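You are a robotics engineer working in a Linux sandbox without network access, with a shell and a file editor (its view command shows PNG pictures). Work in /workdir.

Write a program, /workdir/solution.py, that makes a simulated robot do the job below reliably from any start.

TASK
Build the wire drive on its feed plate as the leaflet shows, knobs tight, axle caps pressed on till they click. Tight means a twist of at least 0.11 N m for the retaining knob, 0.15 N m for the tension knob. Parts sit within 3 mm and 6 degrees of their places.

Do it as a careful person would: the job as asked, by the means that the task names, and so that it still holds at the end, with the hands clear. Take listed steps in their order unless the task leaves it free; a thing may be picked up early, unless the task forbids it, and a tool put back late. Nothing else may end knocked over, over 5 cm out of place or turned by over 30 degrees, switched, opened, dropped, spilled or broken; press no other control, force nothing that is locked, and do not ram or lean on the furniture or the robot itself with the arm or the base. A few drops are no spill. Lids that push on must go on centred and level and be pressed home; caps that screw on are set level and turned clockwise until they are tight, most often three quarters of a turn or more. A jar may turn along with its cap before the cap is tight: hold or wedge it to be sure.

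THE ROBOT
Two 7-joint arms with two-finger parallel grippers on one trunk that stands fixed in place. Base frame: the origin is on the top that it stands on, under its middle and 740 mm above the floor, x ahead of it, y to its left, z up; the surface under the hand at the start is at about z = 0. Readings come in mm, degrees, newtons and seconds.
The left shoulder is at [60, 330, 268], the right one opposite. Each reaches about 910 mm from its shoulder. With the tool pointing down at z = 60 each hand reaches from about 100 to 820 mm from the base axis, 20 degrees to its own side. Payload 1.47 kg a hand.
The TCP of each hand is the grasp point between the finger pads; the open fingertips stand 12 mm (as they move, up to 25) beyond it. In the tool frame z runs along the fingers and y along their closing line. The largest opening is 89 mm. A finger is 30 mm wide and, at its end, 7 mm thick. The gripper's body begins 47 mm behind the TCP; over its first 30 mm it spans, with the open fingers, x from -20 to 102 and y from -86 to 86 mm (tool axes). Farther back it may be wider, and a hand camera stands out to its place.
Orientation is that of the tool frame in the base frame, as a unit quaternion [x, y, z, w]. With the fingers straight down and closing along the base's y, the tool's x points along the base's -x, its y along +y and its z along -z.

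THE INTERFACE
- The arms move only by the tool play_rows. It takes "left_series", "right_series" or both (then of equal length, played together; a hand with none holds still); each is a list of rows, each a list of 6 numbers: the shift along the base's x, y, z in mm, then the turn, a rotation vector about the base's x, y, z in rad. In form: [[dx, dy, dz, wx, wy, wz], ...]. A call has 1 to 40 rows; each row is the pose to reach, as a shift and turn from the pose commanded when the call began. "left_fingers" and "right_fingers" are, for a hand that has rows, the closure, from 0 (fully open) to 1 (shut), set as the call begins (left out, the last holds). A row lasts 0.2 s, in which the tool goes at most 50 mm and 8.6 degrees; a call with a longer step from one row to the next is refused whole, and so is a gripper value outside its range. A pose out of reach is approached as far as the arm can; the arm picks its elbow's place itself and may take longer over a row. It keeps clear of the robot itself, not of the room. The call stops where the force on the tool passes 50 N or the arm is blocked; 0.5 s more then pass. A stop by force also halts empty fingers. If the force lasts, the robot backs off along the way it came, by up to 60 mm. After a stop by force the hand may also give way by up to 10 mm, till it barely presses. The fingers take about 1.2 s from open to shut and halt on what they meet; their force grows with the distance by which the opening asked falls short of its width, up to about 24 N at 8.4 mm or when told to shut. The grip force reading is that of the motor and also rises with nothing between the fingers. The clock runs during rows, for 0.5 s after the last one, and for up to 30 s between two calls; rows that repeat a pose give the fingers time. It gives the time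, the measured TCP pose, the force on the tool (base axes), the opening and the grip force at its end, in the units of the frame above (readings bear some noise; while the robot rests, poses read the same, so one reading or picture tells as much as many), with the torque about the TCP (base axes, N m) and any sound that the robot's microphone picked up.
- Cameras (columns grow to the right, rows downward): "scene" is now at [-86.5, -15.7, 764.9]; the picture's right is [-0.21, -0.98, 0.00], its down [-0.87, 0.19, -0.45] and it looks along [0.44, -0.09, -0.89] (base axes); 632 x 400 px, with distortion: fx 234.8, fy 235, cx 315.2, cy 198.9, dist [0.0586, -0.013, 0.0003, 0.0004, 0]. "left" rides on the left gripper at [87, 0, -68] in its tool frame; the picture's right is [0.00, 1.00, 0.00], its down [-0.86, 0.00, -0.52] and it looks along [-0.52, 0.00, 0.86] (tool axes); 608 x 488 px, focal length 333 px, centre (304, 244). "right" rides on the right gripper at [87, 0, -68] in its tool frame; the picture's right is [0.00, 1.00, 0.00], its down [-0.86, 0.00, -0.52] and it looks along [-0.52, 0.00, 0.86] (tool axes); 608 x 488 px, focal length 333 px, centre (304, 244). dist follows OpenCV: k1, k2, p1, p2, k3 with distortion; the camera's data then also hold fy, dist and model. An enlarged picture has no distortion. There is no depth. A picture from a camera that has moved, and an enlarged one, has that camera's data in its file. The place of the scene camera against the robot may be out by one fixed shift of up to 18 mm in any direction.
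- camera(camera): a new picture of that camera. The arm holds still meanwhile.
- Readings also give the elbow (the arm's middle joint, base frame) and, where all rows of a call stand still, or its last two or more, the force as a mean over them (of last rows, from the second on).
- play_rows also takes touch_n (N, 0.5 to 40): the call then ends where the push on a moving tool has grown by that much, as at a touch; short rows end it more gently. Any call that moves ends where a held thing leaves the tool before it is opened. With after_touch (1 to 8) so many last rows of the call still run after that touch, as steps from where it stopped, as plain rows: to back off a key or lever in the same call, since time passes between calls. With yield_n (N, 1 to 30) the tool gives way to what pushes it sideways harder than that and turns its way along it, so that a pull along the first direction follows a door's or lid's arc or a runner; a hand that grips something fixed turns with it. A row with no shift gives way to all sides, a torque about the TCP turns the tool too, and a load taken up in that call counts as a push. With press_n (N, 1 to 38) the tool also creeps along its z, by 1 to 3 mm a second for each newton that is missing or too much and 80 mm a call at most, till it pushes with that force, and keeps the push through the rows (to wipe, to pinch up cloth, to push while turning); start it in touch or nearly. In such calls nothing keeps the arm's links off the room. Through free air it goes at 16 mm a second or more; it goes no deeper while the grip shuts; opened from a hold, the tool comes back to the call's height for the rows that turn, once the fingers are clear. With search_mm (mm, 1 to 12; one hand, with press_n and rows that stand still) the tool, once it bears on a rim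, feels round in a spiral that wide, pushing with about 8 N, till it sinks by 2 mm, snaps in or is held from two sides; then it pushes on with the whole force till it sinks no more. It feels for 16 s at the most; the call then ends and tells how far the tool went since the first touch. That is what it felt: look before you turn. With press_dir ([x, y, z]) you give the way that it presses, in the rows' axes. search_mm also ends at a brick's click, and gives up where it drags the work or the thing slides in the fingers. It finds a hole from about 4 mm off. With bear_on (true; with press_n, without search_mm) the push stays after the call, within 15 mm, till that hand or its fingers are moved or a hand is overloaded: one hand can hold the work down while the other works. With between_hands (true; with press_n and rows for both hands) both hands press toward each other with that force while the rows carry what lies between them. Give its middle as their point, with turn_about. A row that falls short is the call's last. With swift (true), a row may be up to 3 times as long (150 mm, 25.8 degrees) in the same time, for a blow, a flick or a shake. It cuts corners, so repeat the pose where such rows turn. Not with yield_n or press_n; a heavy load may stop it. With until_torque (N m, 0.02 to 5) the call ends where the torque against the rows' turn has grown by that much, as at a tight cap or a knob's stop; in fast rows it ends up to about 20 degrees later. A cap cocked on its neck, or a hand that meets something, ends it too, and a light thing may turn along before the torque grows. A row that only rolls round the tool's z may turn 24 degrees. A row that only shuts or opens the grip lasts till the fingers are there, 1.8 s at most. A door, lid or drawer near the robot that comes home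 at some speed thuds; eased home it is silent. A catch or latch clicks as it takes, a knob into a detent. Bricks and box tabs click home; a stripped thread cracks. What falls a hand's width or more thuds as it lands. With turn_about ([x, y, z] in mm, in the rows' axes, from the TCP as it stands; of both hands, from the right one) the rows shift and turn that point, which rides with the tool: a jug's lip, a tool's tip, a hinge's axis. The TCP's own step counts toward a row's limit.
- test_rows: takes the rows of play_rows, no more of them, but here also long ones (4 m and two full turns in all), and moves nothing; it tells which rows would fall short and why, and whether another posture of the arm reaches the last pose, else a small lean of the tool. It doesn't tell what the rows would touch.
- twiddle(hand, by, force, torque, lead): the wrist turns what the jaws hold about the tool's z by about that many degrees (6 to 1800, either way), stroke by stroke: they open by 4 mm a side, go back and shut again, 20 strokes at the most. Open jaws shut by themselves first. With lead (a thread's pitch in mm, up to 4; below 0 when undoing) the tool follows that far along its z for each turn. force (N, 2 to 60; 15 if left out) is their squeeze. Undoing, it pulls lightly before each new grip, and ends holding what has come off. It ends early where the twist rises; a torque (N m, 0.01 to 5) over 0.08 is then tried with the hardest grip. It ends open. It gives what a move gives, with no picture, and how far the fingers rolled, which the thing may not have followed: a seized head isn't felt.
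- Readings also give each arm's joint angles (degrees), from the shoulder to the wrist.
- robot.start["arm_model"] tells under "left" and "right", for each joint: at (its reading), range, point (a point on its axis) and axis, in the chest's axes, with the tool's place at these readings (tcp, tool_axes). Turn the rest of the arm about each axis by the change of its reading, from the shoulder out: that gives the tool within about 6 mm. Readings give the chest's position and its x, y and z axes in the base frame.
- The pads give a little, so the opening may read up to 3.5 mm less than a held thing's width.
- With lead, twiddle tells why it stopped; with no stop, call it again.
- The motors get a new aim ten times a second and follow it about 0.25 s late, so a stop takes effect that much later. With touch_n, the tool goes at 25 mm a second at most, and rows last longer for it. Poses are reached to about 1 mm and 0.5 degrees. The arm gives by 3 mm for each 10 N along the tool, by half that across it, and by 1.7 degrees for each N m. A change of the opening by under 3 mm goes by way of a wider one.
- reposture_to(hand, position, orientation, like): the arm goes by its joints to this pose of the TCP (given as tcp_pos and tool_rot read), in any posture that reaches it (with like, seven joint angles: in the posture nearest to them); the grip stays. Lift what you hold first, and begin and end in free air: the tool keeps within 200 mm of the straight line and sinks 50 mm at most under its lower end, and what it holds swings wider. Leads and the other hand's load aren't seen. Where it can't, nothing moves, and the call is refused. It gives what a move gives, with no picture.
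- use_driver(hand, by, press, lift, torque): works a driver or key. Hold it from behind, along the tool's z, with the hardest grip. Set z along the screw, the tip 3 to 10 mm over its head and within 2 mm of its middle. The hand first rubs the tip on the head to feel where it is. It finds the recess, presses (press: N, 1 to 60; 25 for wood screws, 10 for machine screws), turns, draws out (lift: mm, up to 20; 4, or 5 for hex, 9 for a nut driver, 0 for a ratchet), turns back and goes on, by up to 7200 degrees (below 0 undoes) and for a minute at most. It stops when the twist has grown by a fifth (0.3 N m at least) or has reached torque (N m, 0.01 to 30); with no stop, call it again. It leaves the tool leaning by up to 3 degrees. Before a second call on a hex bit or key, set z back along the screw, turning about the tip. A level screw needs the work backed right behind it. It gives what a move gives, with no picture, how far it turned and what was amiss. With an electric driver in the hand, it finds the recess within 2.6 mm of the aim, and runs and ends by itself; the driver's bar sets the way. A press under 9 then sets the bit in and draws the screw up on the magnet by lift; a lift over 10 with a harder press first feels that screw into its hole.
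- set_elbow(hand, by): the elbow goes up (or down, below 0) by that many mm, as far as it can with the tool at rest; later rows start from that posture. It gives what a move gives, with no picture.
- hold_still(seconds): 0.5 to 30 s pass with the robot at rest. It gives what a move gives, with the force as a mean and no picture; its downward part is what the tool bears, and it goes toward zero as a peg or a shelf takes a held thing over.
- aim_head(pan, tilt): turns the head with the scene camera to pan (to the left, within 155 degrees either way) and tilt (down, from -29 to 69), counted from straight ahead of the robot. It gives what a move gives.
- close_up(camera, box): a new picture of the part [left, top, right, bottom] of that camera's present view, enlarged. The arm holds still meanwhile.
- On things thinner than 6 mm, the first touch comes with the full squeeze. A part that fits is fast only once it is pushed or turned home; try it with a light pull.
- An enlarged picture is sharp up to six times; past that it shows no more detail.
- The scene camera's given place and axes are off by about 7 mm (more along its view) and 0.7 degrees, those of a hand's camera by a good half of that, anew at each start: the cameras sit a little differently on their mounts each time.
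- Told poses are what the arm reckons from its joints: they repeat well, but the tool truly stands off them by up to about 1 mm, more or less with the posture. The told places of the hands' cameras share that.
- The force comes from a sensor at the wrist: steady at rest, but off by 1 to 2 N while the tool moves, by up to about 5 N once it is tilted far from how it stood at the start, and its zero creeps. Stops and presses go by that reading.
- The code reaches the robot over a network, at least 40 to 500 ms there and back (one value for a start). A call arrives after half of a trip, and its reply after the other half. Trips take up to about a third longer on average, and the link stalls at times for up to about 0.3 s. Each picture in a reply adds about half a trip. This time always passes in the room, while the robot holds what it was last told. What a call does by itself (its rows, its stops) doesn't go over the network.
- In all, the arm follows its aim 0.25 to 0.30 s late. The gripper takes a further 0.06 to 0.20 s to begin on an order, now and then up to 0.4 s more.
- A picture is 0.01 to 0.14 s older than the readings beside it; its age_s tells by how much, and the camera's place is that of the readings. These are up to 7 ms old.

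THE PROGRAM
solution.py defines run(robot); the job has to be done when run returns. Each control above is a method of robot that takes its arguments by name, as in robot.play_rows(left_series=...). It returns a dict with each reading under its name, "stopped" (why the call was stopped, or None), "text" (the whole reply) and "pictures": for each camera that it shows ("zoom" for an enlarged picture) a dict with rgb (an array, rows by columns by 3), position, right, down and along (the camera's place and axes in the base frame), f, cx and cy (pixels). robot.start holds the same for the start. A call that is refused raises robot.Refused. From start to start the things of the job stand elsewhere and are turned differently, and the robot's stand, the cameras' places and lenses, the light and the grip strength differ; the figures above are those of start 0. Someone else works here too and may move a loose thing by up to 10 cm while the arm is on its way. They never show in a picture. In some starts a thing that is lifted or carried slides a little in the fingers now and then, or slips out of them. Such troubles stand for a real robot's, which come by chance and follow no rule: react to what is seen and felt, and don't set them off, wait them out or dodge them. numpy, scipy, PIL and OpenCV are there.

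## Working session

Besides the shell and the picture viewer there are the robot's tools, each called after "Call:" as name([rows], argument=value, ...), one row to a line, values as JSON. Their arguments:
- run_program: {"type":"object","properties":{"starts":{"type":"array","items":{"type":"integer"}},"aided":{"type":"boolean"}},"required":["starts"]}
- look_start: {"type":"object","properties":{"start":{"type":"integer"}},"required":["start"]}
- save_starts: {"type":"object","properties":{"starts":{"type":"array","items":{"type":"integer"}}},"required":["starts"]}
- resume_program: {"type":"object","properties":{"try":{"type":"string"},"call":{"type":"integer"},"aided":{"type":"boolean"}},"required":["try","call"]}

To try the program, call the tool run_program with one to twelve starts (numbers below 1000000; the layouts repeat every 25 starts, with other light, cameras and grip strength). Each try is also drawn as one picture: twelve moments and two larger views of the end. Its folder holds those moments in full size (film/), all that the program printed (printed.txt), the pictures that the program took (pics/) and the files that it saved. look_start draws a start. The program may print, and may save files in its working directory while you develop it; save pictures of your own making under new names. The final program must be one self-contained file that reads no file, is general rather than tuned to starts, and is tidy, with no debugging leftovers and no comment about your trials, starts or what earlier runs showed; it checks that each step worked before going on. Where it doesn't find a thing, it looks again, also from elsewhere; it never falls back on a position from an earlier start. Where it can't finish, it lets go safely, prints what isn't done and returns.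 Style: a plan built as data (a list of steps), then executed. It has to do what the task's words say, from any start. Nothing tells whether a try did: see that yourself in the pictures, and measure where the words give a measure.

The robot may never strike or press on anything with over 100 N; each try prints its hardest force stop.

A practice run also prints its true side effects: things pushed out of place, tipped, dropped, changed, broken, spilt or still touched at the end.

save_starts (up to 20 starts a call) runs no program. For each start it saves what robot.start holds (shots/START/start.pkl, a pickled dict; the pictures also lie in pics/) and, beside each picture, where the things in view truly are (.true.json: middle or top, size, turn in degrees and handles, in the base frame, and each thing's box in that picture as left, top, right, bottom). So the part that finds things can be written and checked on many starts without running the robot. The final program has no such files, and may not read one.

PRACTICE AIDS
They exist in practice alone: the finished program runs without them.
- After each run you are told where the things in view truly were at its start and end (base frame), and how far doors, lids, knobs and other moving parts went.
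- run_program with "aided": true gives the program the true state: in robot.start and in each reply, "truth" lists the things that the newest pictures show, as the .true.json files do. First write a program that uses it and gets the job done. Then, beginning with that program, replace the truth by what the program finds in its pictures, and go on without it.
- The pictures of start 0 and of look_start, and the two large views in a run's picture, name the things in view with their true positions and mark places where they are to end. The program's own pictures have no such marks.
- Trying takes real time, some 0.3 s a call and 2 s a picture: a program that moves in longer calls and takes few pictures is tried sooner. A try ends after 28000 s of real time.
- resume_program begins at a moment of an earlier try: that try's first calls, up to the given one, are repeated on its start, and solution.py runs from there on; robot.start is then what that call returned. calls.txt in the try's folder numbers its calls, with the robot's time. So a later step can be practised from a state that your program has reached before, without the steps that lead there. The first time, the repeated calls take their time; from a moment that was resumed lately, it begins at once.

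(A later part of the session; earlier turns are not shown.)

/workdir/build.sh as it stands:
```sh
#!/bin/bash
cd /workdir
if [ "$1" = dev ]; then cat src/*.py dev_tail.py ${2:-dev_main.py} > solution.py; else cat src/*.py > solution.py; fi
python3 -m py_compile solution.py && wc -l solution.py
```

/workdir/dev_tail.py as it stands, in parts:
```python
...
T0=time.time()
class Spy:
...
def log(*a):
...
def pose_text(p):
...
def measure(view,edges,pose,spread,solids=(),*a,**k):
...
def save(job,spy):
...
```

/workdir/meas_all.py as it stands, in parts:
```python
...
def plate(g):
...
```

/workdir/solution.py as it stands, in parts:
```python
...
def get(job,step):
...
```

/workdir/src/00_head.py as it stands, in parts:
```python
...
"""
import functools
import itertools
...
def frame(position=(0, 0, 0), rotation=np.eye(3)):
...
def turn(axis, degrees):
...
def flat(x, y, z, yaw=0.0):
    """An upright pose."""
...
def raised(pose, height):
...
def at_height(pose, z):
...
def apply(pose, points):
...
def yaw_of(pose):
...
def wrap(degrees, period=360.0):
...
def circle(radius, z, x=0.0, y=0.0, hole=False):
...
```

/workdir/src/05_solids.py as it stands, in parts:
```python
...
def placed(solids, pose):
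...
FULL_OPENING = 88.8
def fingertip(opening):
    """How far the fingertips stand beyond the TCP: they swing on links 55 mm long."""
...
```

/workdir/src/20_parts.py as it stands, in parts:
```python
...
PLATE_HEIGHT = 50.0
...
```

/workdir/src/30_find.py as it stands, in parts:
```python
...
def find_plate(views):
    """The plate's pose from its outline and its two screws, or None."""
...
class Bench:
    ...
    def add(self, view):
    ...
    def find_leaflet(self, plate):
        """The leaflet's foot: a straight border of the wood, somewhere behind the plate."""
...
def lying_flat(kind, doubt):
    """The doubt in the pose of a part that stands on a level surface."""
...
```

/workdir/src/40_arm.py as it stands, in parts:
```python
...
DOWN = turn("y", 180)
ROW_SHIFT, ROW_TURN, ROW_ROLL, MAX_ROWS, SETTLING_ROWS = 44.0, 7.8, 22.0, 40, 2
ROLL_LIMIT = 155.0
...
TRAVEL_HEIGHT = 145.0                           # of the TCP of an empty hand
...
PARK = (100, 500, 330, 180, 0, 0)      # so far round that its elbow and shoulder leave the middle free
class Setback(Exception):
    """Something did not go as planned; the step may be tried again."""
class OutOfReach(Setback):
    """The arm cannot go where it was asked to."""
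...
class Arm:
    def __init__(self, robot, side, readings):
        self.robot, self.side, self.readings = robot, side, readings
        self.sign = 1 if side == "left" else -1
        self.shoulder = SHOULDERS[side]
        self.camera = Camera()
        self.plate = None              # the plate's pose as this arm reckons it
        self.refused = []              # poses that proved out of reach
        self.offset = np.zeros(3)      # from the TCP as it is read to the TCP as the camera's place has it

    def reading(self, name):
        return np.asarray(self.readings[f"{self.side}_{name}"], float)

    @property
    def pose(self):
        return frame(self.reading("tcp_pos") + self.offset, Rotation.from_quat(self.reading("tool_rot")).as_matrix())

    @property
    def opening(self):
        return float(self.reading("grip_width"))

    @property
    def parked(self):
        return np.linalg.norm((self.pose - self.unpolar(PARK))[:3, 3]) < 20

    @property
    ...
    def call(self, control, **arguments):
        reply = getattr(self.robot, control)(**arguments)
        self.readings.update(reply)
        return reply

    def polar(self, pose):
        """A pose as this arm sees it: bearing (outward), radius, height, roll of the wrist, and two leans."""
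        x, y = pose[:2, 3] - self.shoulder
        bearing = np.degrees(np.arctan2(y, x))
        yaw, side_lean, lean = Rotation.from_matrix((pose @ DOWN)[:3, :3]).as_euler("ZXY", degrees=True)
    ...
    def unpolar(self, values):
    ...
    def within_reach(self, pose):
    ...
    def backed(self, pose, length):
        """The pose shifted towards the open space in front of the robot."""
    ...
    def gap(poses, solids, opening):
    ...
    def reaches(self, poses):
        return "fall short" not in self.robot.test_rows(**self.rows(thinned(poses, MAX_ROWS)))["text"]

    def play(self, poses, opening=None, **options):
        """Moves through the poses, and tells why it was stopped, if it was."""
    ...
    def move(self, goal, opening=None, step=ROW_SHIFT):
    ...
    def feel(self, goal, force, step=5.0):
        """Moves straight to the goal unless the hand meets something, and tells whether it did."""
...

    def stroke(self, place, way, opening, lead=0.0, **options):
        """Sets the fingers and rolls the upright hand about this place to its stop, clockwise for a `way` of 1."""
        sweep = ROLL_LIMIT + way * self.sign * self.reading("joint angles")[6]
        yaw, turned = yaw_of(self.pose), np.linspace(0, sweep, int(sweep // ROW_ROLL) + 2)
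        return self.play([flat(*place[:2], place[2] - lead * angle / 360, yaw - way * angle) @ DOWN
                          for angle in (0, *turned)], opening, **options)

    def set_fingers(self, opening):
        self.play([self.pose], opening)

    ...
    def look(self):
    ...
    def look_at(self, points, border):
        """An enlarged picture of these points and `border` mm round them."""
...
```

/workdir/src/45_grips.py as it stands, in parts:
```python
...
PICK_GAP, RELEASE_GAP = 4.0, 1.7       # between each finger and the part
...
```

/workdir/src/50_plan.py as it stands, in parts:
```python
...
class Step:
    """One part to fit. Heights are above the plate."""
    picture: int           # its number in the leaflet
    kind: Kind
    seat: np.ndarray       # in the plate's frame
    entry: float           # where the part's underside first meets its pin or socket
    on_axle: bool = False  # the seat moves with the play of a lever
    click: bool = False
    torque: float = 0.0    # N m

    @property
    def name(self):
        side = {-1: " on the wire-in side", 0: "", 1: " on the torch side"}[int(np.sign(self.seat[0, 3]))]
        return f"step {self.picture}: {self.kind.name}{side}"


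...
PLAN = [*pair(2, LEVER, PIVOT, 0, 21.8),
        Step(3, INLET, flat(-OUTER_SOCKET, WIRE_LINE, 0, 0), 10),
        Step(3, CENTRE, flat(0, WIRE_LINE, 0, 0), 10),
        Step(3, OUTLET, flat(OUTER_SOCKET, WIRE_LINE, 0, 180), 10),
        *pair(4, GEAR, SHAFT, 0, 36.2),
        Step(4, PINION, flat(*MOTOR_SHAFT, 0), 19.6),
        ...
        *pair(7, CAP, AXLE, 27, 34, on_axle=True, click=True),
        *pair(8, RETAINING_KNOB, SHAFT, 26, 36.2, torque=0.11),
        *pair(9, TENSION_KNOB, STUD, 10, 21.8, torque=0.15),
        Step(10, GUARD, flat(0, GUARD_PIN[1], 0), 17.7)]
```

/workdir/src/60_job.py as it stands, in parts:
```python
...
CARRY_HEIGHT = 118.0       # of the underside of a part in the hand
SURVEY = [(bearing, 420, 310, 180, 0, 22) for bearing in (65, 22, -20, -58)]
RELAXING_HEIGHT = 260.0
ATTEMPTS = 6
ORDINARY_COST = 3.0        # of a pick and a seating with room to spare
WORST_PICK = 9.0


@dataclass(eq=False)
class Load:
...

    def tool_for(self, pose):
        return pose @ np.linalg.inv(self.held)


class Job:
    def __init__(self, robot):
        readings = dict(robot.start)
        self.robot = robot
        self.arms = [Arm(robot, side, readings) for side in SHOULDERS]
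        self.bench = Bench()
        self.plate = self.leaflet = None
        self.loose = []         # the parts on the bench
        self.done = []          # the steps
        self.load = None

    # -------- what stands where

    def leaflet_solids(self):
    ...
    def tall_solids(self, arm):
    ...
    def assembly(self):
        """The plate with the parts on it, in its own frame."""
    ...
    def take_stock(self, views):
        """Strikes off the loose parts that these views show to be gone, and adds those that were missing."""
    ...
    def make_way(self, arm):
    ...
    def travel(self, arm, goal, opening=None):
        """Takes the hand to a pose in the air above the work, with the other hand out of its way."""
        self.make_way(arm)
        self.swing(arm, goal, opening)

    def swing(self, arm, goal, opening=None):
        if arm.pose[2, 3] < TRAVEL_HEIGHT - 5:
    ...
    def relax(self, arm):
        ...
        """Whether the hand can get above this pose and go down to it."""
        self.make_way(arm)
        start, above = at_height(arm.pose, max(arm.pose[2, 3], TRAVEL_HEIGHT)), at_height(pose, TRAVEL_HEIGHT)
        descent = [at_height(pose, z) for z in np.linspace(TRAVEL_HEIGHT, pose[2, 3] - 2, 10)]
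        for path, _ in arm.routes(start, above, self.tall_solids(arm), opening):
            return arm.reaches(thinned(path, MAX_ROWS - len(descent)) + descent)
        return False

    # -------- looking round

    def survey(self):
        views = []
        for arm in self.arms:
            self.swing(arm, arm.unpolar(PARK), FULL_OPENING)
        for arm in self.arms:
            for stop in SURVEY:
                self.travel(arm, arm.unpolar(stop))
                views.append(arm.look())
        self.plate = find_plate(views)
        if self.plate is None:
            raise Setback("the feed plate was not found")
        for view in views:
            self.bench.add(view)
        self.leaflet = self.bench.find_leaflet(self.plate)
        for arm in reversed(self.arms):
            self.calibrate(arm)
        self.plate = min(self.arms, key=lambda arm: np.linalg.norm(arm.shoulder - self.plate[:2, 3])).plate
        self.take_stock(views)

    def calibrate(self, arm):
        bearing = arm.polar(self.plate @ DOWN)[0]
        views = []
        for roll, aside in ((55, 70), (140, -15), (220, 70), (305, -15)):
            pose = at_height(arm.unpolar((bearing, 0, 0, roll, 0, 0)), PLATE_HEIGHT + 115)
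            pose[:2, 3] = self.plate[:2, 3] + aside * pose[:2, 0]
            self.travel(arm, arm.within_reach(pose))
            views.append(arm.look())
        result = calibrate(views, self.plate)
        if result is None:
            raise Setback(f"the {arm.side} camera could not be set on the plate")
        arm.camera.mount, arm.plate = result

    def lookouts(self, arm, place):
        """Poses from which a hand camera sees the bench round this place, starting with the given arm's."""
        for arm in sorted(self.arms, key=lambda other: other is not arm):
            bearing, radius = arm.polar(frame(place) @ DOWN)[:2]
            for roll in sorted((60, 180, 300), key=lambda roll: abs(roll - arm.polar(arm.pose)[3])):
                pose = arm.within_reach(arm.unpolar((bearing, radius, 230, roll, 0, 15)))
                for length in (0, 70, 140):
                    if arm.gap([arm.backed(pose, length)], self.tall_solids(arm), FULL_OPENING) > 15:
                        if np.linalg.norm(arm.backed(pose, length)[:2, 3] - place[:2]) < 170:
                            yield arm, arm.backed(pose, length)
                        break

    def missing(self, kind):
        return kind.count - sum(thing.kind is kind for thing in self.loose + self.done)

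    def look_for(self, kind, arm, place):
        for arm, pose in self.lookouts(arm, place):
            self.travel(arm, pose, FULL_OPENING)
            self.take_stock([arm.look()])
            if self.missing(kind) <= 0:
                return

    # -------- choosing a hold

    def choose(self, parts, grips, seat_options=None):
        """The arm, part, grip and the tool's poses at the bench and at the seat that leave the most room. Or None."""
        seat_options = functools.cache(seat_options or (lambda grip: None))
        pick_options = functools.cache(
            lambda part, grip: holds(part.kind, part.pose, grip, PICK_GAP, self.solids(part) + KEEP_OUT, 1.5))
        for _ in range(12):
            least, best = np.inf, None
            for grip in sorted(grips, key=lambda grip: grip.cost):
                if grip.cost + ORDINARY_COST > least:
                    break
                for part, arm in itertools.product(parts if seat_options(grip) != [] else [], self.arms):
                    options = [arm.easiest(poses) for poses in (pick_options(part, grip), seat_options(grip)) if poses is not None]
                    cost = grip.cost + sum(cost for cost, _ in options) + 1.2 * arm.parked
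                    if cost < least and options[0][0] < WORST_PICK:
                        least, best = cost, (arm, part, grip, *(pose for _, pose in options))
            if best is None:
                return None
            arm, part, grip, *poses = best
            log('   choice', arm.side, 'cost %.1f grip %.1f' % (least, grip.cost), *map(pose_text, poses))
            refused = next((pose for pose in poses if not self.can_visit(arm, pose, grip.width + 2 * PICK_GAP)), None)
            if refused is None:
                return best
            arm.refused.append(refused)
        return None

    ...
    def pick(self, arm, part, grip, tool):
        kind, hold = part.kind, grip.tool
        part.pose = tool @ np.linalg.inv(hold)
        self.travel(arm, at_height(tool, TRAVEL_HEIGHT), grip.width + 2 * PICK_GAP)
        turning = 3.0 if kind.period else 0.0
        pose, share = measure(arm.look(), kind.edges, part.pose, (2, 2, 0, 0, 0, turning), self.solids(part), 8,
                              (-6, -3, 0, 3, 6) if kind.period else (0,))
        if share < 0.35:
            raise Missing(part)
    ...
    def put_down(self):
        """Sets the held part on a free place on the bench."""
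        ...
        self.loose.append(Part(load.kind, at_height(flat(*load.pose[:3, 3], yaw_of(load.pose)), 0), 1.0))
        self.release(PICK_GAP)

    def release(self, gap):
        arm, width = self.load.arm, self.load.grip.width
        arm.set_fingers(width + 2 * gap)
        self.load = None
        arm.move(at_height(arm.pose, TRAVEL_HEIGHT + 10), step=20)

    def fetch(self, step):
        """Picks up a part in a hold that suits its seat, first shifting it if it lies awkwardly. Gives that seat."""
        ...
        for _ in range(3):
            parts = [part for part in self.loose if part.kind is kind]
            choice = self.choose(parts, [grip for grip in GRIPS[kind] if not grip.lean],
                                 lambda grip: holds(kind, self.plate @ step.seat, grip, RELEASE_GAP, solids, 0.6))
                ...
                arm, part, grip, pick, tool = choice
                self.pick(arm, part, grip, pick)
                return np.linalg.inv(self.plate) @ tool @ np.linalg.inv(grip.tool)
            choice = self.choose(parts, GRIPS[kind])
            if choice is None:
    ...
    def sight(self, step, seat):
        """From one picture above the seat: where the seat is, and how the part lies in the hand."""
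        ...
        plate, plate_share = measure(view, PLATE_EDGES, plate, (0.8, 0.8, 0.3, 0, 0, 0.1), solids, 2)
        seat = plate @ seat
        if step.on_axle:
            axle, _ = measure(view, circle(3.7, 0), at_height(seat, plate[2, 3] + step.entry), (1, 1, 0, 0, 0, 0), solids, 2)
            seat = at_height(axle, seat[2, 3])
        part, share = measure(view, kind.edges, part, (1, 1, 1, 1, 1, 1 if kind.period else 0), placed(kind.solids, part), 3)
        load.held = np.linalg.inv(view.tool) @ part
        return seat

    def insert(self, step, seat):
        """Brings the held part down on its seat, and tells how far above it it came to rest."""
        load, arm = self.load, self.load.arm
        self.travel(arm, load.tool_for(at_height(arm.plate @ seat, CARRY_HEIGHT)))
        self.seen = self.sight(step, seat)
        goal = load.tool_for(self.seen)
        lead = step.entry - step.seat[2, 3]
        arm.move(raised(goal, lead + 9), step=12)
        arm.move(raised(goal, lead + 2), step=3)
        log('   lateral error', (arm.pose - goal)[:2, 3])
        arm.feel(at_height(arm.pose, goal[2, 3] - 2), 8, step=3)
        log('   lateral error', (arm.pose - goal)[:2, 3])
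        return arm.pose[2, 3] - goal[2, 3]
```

```bash
cd /workdir
cp -r src src_bak1
python3 - <<'E'
s=open('src/40_arm.py').read()
s=s.replace('''        reply = getattr(self.robot, control)(**arguments)
        self.readings.update(reply)
        return reply
''','''        try:
            reply = getattr(self.robot, control)(**arguments)
        except self.robot.Refused as refusal:
            raise OutOfReach(f"{control} was refused: {refusal}") from None
        self.readings.update(reply)
        self.sounds += str(reply.get("heard", ""))
        return reply
''')
s=s.replace('''        self.offset = np.zeros(3) ''','''        self.sounds = ""
        self.offset = np.zeros(3) ''')
old=s[s.index("    def stroke(self"):s.index("    def set_fingers(self")]
s=s.replace(old,'''    def stroke(self, place, way, opening, most=360.0):
        """Sets the fingers and rolls the upright hand about this place, clockwise for a `way` of 1. Tells how far."""
        sweep = np.clip(ROLL_LIMIT + way * self.sign * self.reading("joint angles")[6], 0, most)
        yaw, angles = yaw_of(self.pose), np.linspace(0, sweep, int(sweep // ROW_ROLL) + 2)
        if stopped := self.play([flat(*place, yaw - way * angle) @ DOWN for angle in (0, *angles)], opening):
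            raise Setback(f"the {self.side} hand was stopped: {stopped}")
        return sweep

''')
s=s.replace('''        return "fall short" not in self.robot.test_rows(''','''        return "fall short" not in self.robot.test_rows(''')
open('src/40_arm.py','w').write(s)

s=open('src/50_plan.py').read()
s=s.replace('''    torque: float = 0.0    # N m
''','''    torque: float = 0.0    # N m
    thread: float = 0.0    # how far above its seat it rests before it is turned
''').replace("36.2, torque=0.11)","36.2, torque=0.11, thread=6.2)").replace("21.8, torque=0.15)","21.8, torque=0.15, thread=6.2)")
open('src/50_plan.py','w').write(s)

s=open('src/60_job.py').read()
s=s.replace("ATTEMPTS = 6\n","ATTEMPTS = 6\nTWISTING_HEIGHT = 38.0     # of the fingertips over the plate, where they sweep clear of the guides\nTHREAD_PITCH = 1.0\nTORQUE_MARGIN = 1.7\n")
s=s.replace('''    def tool_for(self, pose):''','''    @property
    def gripped(self):
        return -4.5 < self.arm.opening - self.grip.width < 2.5

    def tool_for(self, pose):''')
s=s.replace("        self.load = None\n\n    # -------- what","        self.load = None\n        self.active = self.arms[0]\n\n    # -------- what")
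s=s.replace('''        self.make_way(arm)
        self.swing(arm, goal, opening)
''','''        self.make_way(arm)
        self.active = arm
        self.swing(arm, goal, opening)
''')
old=s[s.index("    # -------- looking round"):s.index("    def lookouts(")]
s=s.replace(old,'''    # -------- looking round

    def views_from(self, arm, poses):
        """A picture from each of the poses that the arm gets to."""
        for pose in poses:
            try:
                self.travel(arm, pose, FULL_OPENING)
            except OutOfReach:
                continue
            yield arm.look()

    def survey(self):
        views = []
        for arm in self.arms:
            self.swing(arm, arm.unpolar(PARK), FULL_OPENING)
        for stops in SURVEYS:
            for arm in self.arms:
                views += self.views_from(arm, [arm.unpolar(stop) for stop in stops])
            self.plate = find_plate(views)
            if self.plate is not None:
                break
        else:
            raise Setback("the feed plate was not found")
        for view in views:
            self.bench.add(view)
        self.leaflet = self.bench.find_leaflet(self.plate)
        for arm in sorted(self.arms, key=lambda arm: -np.linalg.norm(arm.shoulder - self.plate[:2, 3])):
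            self.calibrate(arm)
        if not self.working_arms():
            raise Setback("no camera could be set on the plate")
        self.take_stock([view for view in views if any(view.camera is arm.camera for arm in self.working_arms())])

    def calibrate(self, arm):
        """Learns the camera's mount and the plate's place from views all round the plate."""
        bearing, poses, views = arm.polar(self.plate @ DOWN)[0], [], []
        for roll, aside in CALIBRATION_STOPS:
            pose = at_height(arm.unpolar((bearing, 0, 0, roll, 0, 0)), PLATE_HEIGHT + 115)
            pose[:2, 3] = self.plate[:2, 3] + aside * pose[:2, 0]
            poses.append(arm.within_reach(pose))
        for view in self.views_from(arm, poses):
            views.append(view)
            if len(views) >= 4 and (result := calibrate(views, self.plate)):
                arm.camera.mount, arm.plate = result
                self.plate = arm.plate
                return

    def working_arms(self):
        return [arm for arm in self.arms if arm.plate is not None]

''')
s=s.replace("SURVEY = [(bearing, 420, 310, 180, 0, 22) for bearing in (65, 22, -20, -58)]\n",
"""SURVEYS = ([(bearing, 420, 310, 180, 0, 22) for bearing in (65, 22, -20, -58)],
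           [(bearing, 330, 330, 180, 0, 15) for bearing in (40, 0, -40, -65)])
CALIBRATION_STOPS = ((55, 70), (140, -15), (220, 70), (305, -15), (260, 40), (180, 10), (100, 40), (70, 0))
""")
old=s[s.index("    def lookouts("):s.index("    # -------- choosing a hold")]
s=s.replace(old,'''    def lookouts(self, arm, place):
        """Poses from which this arm's camera sees the bench round this place."""
        bearing, radius = arm.polar(frame(place) @ DOWN)[:2]
        for roll in sorted((60, 180, 300), key=lambda roll: abs(roll - arm.polar(arm.pose)[3])):
            pose = arm.within_reach(arm.unpolar((bearing, radius, 230, roll, 0, 15)))
            for length in (0, 70, 140):
                if arm.gap([arm.backed(pose, length)], self.tall_solids(arm), FULL_OPENING) > 15:
                    if np.linalg.norm(arm.backed(pose, length)[:2, 3] - place[:2]) < 170:
                        yield arm.backed(pose, length)
                    break

    def missing(self, kind):
        return kind.count - sum(thing.kind is kind for thing in self.loose + self.done)

    def look_round(self, kind, place, tries):
        """Looks at the bench round this place from several sides, until no part of this kind is missing."""
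        for arm in sorted(self.working_arms(), key=lambda arm: arm.parked * 200 + np.linalg.norm(arm.shoulder - place[:2])):
            for view in self.views_from(arm, self.lookouts(arm, place)):
                self.bench.add(view)
                self.take_stock([view])
                tries -= 1
                if self.missing(kind) <= 0 or not tries:
                    return

    def stock(self, kind):
        """The loose parts of this kind; while there is none, the bench is searched."""
        places = apply(self.plate, [(x, 0, -PLATE_HEIGHT) for x in (0, 220, -220, 440, -440)])
        for tries, place, x in itertools.product((1, 3), places, (170, 470)):
            if parts := [part for part in self.loose if part.kind is kind]:
                return parts
            self.look_round(kind, np.array([x, place[1], 0]), tries)
        raise Setback(f"no {kind.name} was found")

''')
s=s.replace("itertools.product(parts if seat_options(grip) != [] else [], self.arms)","itertools.product(parts if seat_options(grip) != [] else [], self.working_arms())")
s=s.replace('''            parts = [part for part in self.loose if part.kind is kind]
            choice''','''            parts = self.stock(kind)
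            choice''')
old=s[s.index("    def insert(self"):]
s=s.replace(old,'''    def insert(self, step, seat):
        """Brings the held part down on its pin or into its socket. Gives the seat as it was seen."""
        load, arm = self.load, self.load.arm
        for attempt in range(3):
            self.travel(arm, load.tool_for(at_height(arm.plate @ seat, CARRY_HEIGHT)))
            nominal, seen = self.sight(step, seat)
            goal = raised(load.tool_for(seen), step.thread)
            lead = step.entry - step.seat[2, 3] - step.thread
            arm.move(raised(goal, lead + 9), step=12)
            arm.move(raised(goal, lead + 2), step=3)
            arm.sounds = ""
            arm.feel(at_height(arm.pose, goal[2, 3] - 2), 8, step=3)
            if attempt and arm.pose[2, 3] - goal[2, 3] > SEATING_TOLERANCE:
                arm.search()
                arm.feel(at_height(arm.pose, goal[2, 3] - 2), 8, step=3)
            for force in (16, 28) if step.click else ():
                if "snap" not in arm.sounds and arm.pose[2, 3] - goal[2, 3] < lead - 1:
                    arm.feel(raised(arm.pose, -15), force, step=2)
            log('   SHORT', step.name, round(arm.pose[2, 3] - goal[2, 3], 1), 'lateral', (arm.pose - goal)[:2, 3], arm.sounds)
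            if arm.pose[2, 3] - goal[2, 3] < SEATING_TOLERANCE and load.gripped:
                if step.on_axle:
                    arm.move(raised(frame((nominal - seen)[:3, 3]) @ goal, 0.3))
                return nominal
            arm.move(raised(arm.pose, CARRY_HEIGHT - load.pose[2, 3]), step=12)
        raise Setback(f"the {step.kind.name} does not go home")

    def tighten(self, step, seat, arm, width, turns):
        """Runs the knob down by so many turns in a light grip, then twists it until it is tight."""
        place = (*seat[:2, 3], PLATE_HEIGHT + TWISTING_HEIGHT + fingertip(width))
        arm.move(flat(*place, yaw_of(arm.pose)) @ DOWN)
        left = 360.0 * turns
        for _ in range(12):
            if left > 20:
                arm.stroke(place, -1, width + 6)
                left -= arm.stroke(place, 1, width - 3, left)
        for _ in range(5):
            arm.move(flat(*place, yaw_of(arm.pose)) @ DOWN, width + 6)
            reply = arm.call("twiddle", hand=arm.side, by=720, torque=TORQUE_MARGIN * step.torque, lead=THREAD_PITCH)
            if "rose to the torque" in (reply["stopped"] or "") and self.is_seated(step, seat, arm):
                return
        raise Setback(f"the {step.kind.name} does not get tight")

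    def is_seated(self, step, seat, arm):
        """Whether the camera, from where it is, shows the part on its seat."""
        kind = step.kind
        view = arm.look_at(apply(seat, kind.edges[:, 0]), 8)
        pose, share = measure(view, kind.edges, seat, lying_flat(kind, 1), placed(self.assembly(), arm.plate)
                              + placed(kind.solids, seat), 3, (-3, 0, 3) if kind.period else (0,))
        log('   SEATED', step.name, (pose - seat)[:2, 3], round(wrap(yaw_of(pose) - yaw_of(seat)), 1), round(share, 2))
        return (share > 0.55 and np.linalg.norm((pose - seat)[:2, 3]) < 2.2
                and abs(wrap(yaw_of(pose) - yaw_of(seat))) < 5)

    def confirm(self, step, seat, arm):
        for angle in (0, 60, 120):
            roll = arm.polar(arm.pose)[3]
            if angle:
                self.swing(arm, arm.pose @ turn("z", angle * arm.sign * np.sign(roll - 180)))
            if self.is_seated(step, seat, arm):
                return
        raise Setback(f"the {step.kind.name} is not seen on its seat")

    def fit(self, step):
        seat = self.insert(step, self.fetch(step))
        arm, width = self.load.arm, self.load.grip.width
        self.let_go(RELEASE_GAP)
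        if step.torque:
            self.tighten(step, seat, arm, width, step.thread / THREAD_PITCH - 0.8)
        self.withdraw(arm)
        if not step.torque:
            self.confirm(step, seat, arm)
        self.done.append(step)
        self.relax(arm)

    # -------- setbacks

    def empty_hand(self):
        """Leaves the working hand empty and in the air."""
        arm = self.active
        if self.load and self.load.gripped:
            arm.move(raised(arm.pose, max(0.0, CARRY_HEIGHT - self.load.pose[2, 3])), step=20)
            return self.put_down()
        self.load = None
        arm.set_fingers(min(arm.opening + 2 * RELEASE_GAP, FULL_OPENING))
        self.withdraw(arm)

    def carry_out(self, step):
        for _ in range(ATTEMPTS):
            try:
                return self.fit(step)
            except Setback as setback:
                if step in self.done:
                    return
                print(f"{step.name}: {setback}")
                place = self.active.pose[:3, 3] * (1, 1, 0)
                if isinstance(setback, OutOfReach) and setback.pose is not None:
                    self.active.refused.append(setback.pose)
                self.empty_hand()
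                if isinstance(setback, Missing):
                    self.loose.remove(setback.part)
                if not isinstance(setback, OutOfReach):
                    self.look_round(step.kind, place, 5)
        raise Setback(f"{step.name} failed {ATTEMPTS} times")

    def stand_clear(self):
        if self.load:
            with contextlib.suppress(Setback):
                self.empty_hand()
        for arm in self.arms:
            with contextlib.suppress(Setback):
                arm.move(at_height(arm.pose, max(arm.pose[2, 3], RELAXING_HEIGHT)))


def run(robot):
    job = Job(robot)
    try:
        job.survey()
        for step in PLAN:
            job.carry_out(step)
    except Setback as setback:
        print(f"Stopping: {setback}")
    job.stand_clear()
    undone = [step.name for step in PLAN if step not in job.done]
    print("Not done: " + "; ".join(undone) if undone else "The wire drive is built.")
''')
s=s.replace('''        self.release(PICK_GAP)

    def release(self, gap):
        arm, width = self.load.arm, self.load.grip.width
        arm.set_fingers(width + 2 * gap)
        self.load = None
        arm.move(at_height(arm.pose, TRAVEL_HEIGHT + 10), step=20)
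''','''        self.let_go(PICK_GAP)
        self.withdraw(arm)

    def let_go(self, gap):
        self.load.arm.set_fingers(self.load.grip.width + 2 * gap)
        self.load = None

    @staticmethod
    def withdraw(arm):
        arm.move(at_height(arm.pose, max(arm.pose[2, 3], TRAVEL_HEIGHT + 10)), step=20)
''')
s=s.replace('''        seat = plate @ seat
        if step.on_axle:
            axle, _ = measure(view, circle(3.7, 0), at_height(seat, plate[2, 3] + step.entry), (1, 1, 0, 0, 0, 0), solids, 2)
            seat = at_height(axle, seat[2, 3])
''','''        nominal = seen = plate @ seat
        if step.on_axle:
            axle, share = measure(view, circle(3.7, 0), at_height(seen, plate[2, 3] + step.entry), (1, 1, 0, 0, 0, 0), solids, 3)
            seen = at_height(axle, seen[2, 3]) if share > 0.5 else seen
''').replace('''        load.held = np.linalg.inv(view.tool) @ part
        return seat
''','''        if not load.gripped:
            raise Setback(f"the {kind.name} has slipped out")
        load.held = np.linalg.inv(view.tool) @ part
        return nominal, seen
''')
s=s.replace("THREAD_PITCH = 1.0\n","THREAD_PITCH = 1.0\nSEATING_TOLERANCE = 1.8\n")
s=s.replace("        self.travel(arm, at_height(tool, TRAVEL_HEIGHT), grip.width + 2 * PICK_GAP)\n","        self.target = tool\n        self.travel(arm, at_height(tool, TRAVEL_HEIGHT), grip.width + 2 * PICK_GAP)\n")
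s=s.replace("                self.pick(arm, part, grip, pick)\n","                self.pick(arm, part, grip, pick)\n                self.target = tool\n")
s=s.replace("""                if isinstance(setback, OutOfReach) and setback.pose is not None:
                    self.active.refused.append(setback.pose)
""","""                if not isinstance(setback, Missing) and self.target is not None:
                    self.active.refused.append(self.target) if isinstance(setback, OutOfReach) else None
""")
s=s.replace("        self.active = self.arms[0]\n","        self.active = self.arms[0]\n        self.target = None      # the low pose that the working hand is bound for\n")
open('src/60_job.py','w').write(s)

s=open('src/40_arm.py').read()
s=s.replace('''    def stroke(self''','''    def search(self):
        """Feels round for the hole, then takes the push off again."""
        self.play([self.pose], press_n=10, search_mm=4, press_dir=[0, 0, -1])
        self.move(raised(self.pose, 0.5))

    def stroke(self''')
open('src/40_arm.py','w').write(s)
s=open('src/00_head.py').read()
s=s.replace("import functools","import contextlib\nimport functools")
open('src/00_head.py','w').write(s)
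E
cat > dev_main.py <<'E'
_run=run
_carry=Job.carry_out
def carry_out(self,step):
    if not self.done: log('LOOSE',[(p.kind.name,p.place[:2].round().tolist(),round(p.score,2)) for p in self.loose],'plate',pose_text(self.plate),[a.plate is not None for a in self.arms],'leaflet',None if self.leaflet is None else pose_text(self.leaflet))
    save(self,self.robot); log('=====',step.name)
    return _carry(self,step)
Job.carry_out=carry_out
_print=print
def print(*a,**k):
    if 'file' not in k: log('PRINT',*a)
    _print(*a,**k)
def run(robot):
    _run(Spy(robot)); _print('real %.0f s'%(time.time()-T0))
E
cp dev_main.py dev_full.py; ./build.sh dev
```

```text
1577 solution.py
```

Call:
run_program(starts=[1,4,7])

```text
start 1: the program ran to its end; ended at 723 s after 409 calls; force stops 0; side effects: none; picture: runs/031_start1/film.png
truly, at the start (base frame, mm): pressure lever middle [256.0, 579.0, 17.0], turned 70.0 degrees; carrier gear middle [453.0, 564.0, 5.0], turned 139.0 degrees; grooved drive roller middle [462.0, 365.0, 8.0], turned -44.0 degrees; smooth pressure roller middle [333.0, 603.0, 8.0], turned -154.0 degrees; pressure lever middle [249.0, 35.0, 17.0], turned -167.0 degrees; carrier gear middle [531.0, 91.0, 5.0], turned 117.0 degrees; grooved drive roller middle [279.0, -97.0, 8.0], turned 167.0 degrees; smooth pressure roller middle [450.0, 10.0, 8.0], turned 126.0 degrees; motor pinion middle [58.0, 528.0, 13.0], turned 91.0 degrees; inlet guide middle [500.0, 448.0, 18.0], turned 139.0 degrees; centre guide middle [366.0, 85.0, 18.0], turned 88.0 degrees; outlet guide middle [161.0, 173.0, 18.0], turned 131.0 degrees; gear guard middle [469.0, 224.0, 15.0], turned -173.0 degrees; retaining knob middle [211.0, 273.0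, 8.0], turned -163.0 degrees; tension knob middle [520.0, 603.0, 20.0], turned -155.0 degrees; axle cap middle [404.0, 360.0, 7.0], turned 128.0 degrees
truly, at the end (base frame, mm): pressure lever middle [340.0, 230.0, 67.0], turned -90.0 degrees; grooved drive roller middle [300.0, 322.0, 68.0], turned -149.0 degrees; smooth pressure roller middle [341.0, 322.0, 68.0], turned 107.0 degrees; pressure lever middle [341.0, 350.0, 67.0], turned 90.0 degrees; grooved drive roller middle [300.0, 258.0, 68.0], turned 143.0 degrees; smooth pressure roller middle [340.0, 258.0, 68.0], turned -134.0 degrees; motor pinion middle [281.0, 290.0, 63.0], turned -39.0 degrees; inlet guide middle [320.0, 357.0, 68.0], turned -91.0 degrees; centre guide middle [320.0, 290.0, 68.0], turned 90.0 degrees; outlet guide middle [320.0, 223.0, 68.0], turned -90.0 degrees; gear guard middle [469.0, 224.0, 15.0], turned -173.0 degrees; retaining knob middle [211.0, 273.0, 8.0], turned -163.0 degrees; tension knob middle [520.0, 603.0, 20.0], turned -155.0 degrees; axle cap middle [341.0, 322.0, 84.0], turned -158.0 degrees; retaining knob middle [299.0, 322.0, 85.0], turned -86.0 degrees; tension knob middle [406.0, 148.0, 20.0], turned -143.0 degrees
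step 8: retaining knob on the torch side: there is no way to hold the retaining knob
step 8: retaining knob on the torch side: there is no way to hold the retaining knob
step 8: retaining knob on the torch side: there is no way to hold the retaining knob
step 8: retaining knob on the torch side: there is no way to hold the retaining knob
step 8: retaining knob on the torch side: there is no way to hold the retaining knob
step 8: retaining knob on the torch side: there is no way to hold the retaining knob
Stopping: step 8: retaining knob on the torch side failed 6 times
Not done: step 8: retaining knob on the torch side; step 9: tension knob on the wire-in side; step 9: tension knob on the torch side; step 10: gear guard
real 1222 s

start 4: the program ran to its end; ended at 1136 s after 570 calls; force stops 0; side effects: none; picture: runs/031_start4/film.png
truly, at the start (base frame, mm): pressure lever middle [454.0, -112.0, 17.0], turned 121.0 degrees; carrier gear middle [453.0, -218.0, 5.0], turned 12.0 degrees; grooved drive roller middle [154.0, -40.0, 8.0], turned -41.0 degrees; smooth pressure roller middle [100.0, 89.0, 8.0], turned -21.0 degrees; pressure lever middle [367.0, -451.0, 17.0], turned -92.0 degrees; carrier gear middle [90.0, -214.0, 5.0], turned 127.0 degrees; grooved drive roller middle [443.0, -346.0, 8.0], turned -3.0 degrees; smooth pressure roller middle [164.0, -390.0, 8.0], turned -29.0 degrees; motor pinion middle [462.0, 162.0, 13.0], turned -168.0 degrees; inlet guide middle [375.0, -297.0, 18.0], turned 42.0 degrees; centre guide middle [276.0, -309.0, 18.0], turned 58.0 degrees; gear guard middle [206.0, 93.0, 15.0], turned 41.0 degrees; retaining knob middle [98.0, 248.0, 8.0], turned 103.0 degrees; tension knob middle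 [354.0, 166.0, 20.0], turned 78.0 degrees; axle cap middle [259.0, 196.0, 7.0], turned -121.0 degrees; retaining knob middle [309.0, -361.0, 8.0], turned -50.0 degrees
truly, at the end (base frame, mm): pressure lever middle [291.0, -220.0, 67.0], turned -91.0 degrees; carrier gear middle [249.0, -128.0, 55.0], turned 62.0 degrees; grooved drive roller middle [250.0, -192.0, 68.0], turned -83.0 degrees; smooth pressure roller middle [290.0, -128.0, 68.0], turned -17.0 degrees; pressure lever middle [290.0, -99.0, 67.0], turned 90.0 degrees; carrier gear middle [250.0, -192.0, 55.0], turned 47.0 degrees; grooved drive roller middle [249.0, -128.0, 68.0], turned 93.0 degrees; smooth pressure roller middle [291.0, -192.0, 68.0], turned 6.0 degrees; motor pinion middle [231.0, -160.0, 63.0], turned 102.0 degrees; inlet guide middle [270.0, -93.0, 68.0], turned -90.0 degrees; centre guide middle [270.0, -160.0, 68.0], turned 90.0 degrees; outlet guide middle [270.0, -227.0, 68.0], turned -90.0 degrees; gear guard middle [214.0, -160.0, 65.0], turned -90.0 degrees; retaining knob middle [249.0, -192.0, 85.0], turned 113.0 degrees; tension knob middle [291.0, -71.0, 80.0], turned 113.0 degrees; axle cap middle [290.0, -128.0, 84.0], turned -115.0 degrees
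step 4: carrier gear on the wire-in side: the carrier gear is not where it was
The wire drive is built.
real 1757 s

start 7: the program ran to its end; ended at 600 s after 362 calls; force stops 0; side effects: none; picture: runs/031_start7/film.png
truly, at the start (base frame, mm): pressure lever middle [332.0, 382.0, 17.0], turned -86.0 degrees; carrier gear middle [332.0, 113.0, 5.0], turned -91.0 degrees; grooved drive roller middle [148.0, 104.0, 8.0], turned 126.0 degrees; smooth pressure roller middle [220.0, 129.0, 8.0], turned -23.0 degrees; pressure lever middle [400.0, -103.0, 17.0], turned 175.0 degrees; carrier gear middle [411.0, -402.0, 5.0], turned -36.0 degrees; grooved drive roller middle [312.0, -252.0, 8.0], turned 80.0 degrees; smooth pressure roller middle [268.0, -175.0, 8.0], turned -5.0 degrees; motor pinion middle [411.0, 98.0, 13.0], turned 67.0 degrees; inlet guide middle [400.0, -268.0, 18.0], turned 108.0 degrees; centre guide middle [55.0, -64.0, 18.0], turned 153.0 degrees; outlet guide middle [349.0, 43.0, 18.0], turned -78.0 degrees; gear guard middle [419.0, 191.0, 15.0], turned -110.0 degrees; retaining knob middle [376.0, 297.0, 8.0], turned -81.0 degrees; tension knob middle [234.0, 255.0, 20.0], turned -44.0 degrees; axle cap middle [97.0, 252.0, 7.0], turned -112.0 degrees
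truly, at the end (base frame, mm): pressure lever middle [291.0, -70.0, 67.0], turned -92.0 degrees; carrier gear middle [249.0, 22.0, 55.0], turned 146.0 degrees; grooved drive roller middle [250.0, -42.0, 68.0], turned -156.0 degrees; smooth pressure roller middle [291.0, 22.0, 68.0], turned -109.0 degrees; pressure lever middle [290.0, 51.0, 67.0], turned 91.0 degrees; carrier gear middle [249.0, -42.0, 55.0], turned 66.0 degrees; grooved drive roller middle [250.0, 22.0, 68.0], turned 155.0 degrees; smooth pressure roller middle [292.0, -41.0, 68.0], turned 38.0 degrees; motor pinion middle [231.0, -10.0, 63.0], turned 103.0 degrees; inlet guide middle [270.0, 57.0, 68.0], turned -90.0 degrees; centre guide middle [270.0, -10.0, 68.0], turned 90.0 degrees; outlet guide middle [270.0, -77.0, 68.0], turned -91.0 degrees; gear guard middle [419.0, 191.0, 15.0], turned -110.0 degrees; retaining knob middle [376.0, 297.0, 8.0], turned -81.0 degrees; tension knob middle [234.0, 255.0, 20.0], turned -44.0 degrees; axle cap middle [97.0, 252.0, 7.0], turned -112.0 degrees
step 7: axle cap on the torch side: the left hand fell short
step 7: axle cap on the torch side: there is no way to hold the axle cap
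step 7: axle cap on the torch side: there is no way to hold the axle cap
step 7: axle cap on the torch side: there is no way to hold the axle cap
step 7: axle cap on the torch side: there is no way to hold the axle cap
step 7: axle cap on the torch side: there is no way to hold the axle cap
Stopping: step 7: axle cap on the torch side failed 6 times
Not done: step 7: axle cap on the torch side; step 8: retaining knob on the wire-in side; step 8: retaining knob on the torch side; step 9: tension knob on the wire-in side; step 9: tension knob on the torch side; step 10: gear guard
real 1028 s
```

```bash
cd /workdir; ls; wc -l src/*.py
```

```text
__pycache__
ba0.py
build.sh
colstat.py
dev_full.py
dev_main.py
dev_tail.py
devlib.py
dv.py
main.py
meas2.py
meas3.py
meas_all.py
meas_parts0.py
meas_plate.py
mont.py
montf.py
pics
polar_lib.py
runs
shots
solution.py
src
src_bak1
start0
survey_main.py
t_cal.py
t_find.py
t_hard.py
t_seat.py
v
x_main.py
   96 src/00_head.py
   93 src/05_solids.py
  204 src/10_vision.py
   85 src/20_parts.py
  215 src/30_find.py
  253 src/40_arm.py
   63 src/45_grips.py
   38 src/50_plan.py
  461 src/60_job.py
 1508 total
```

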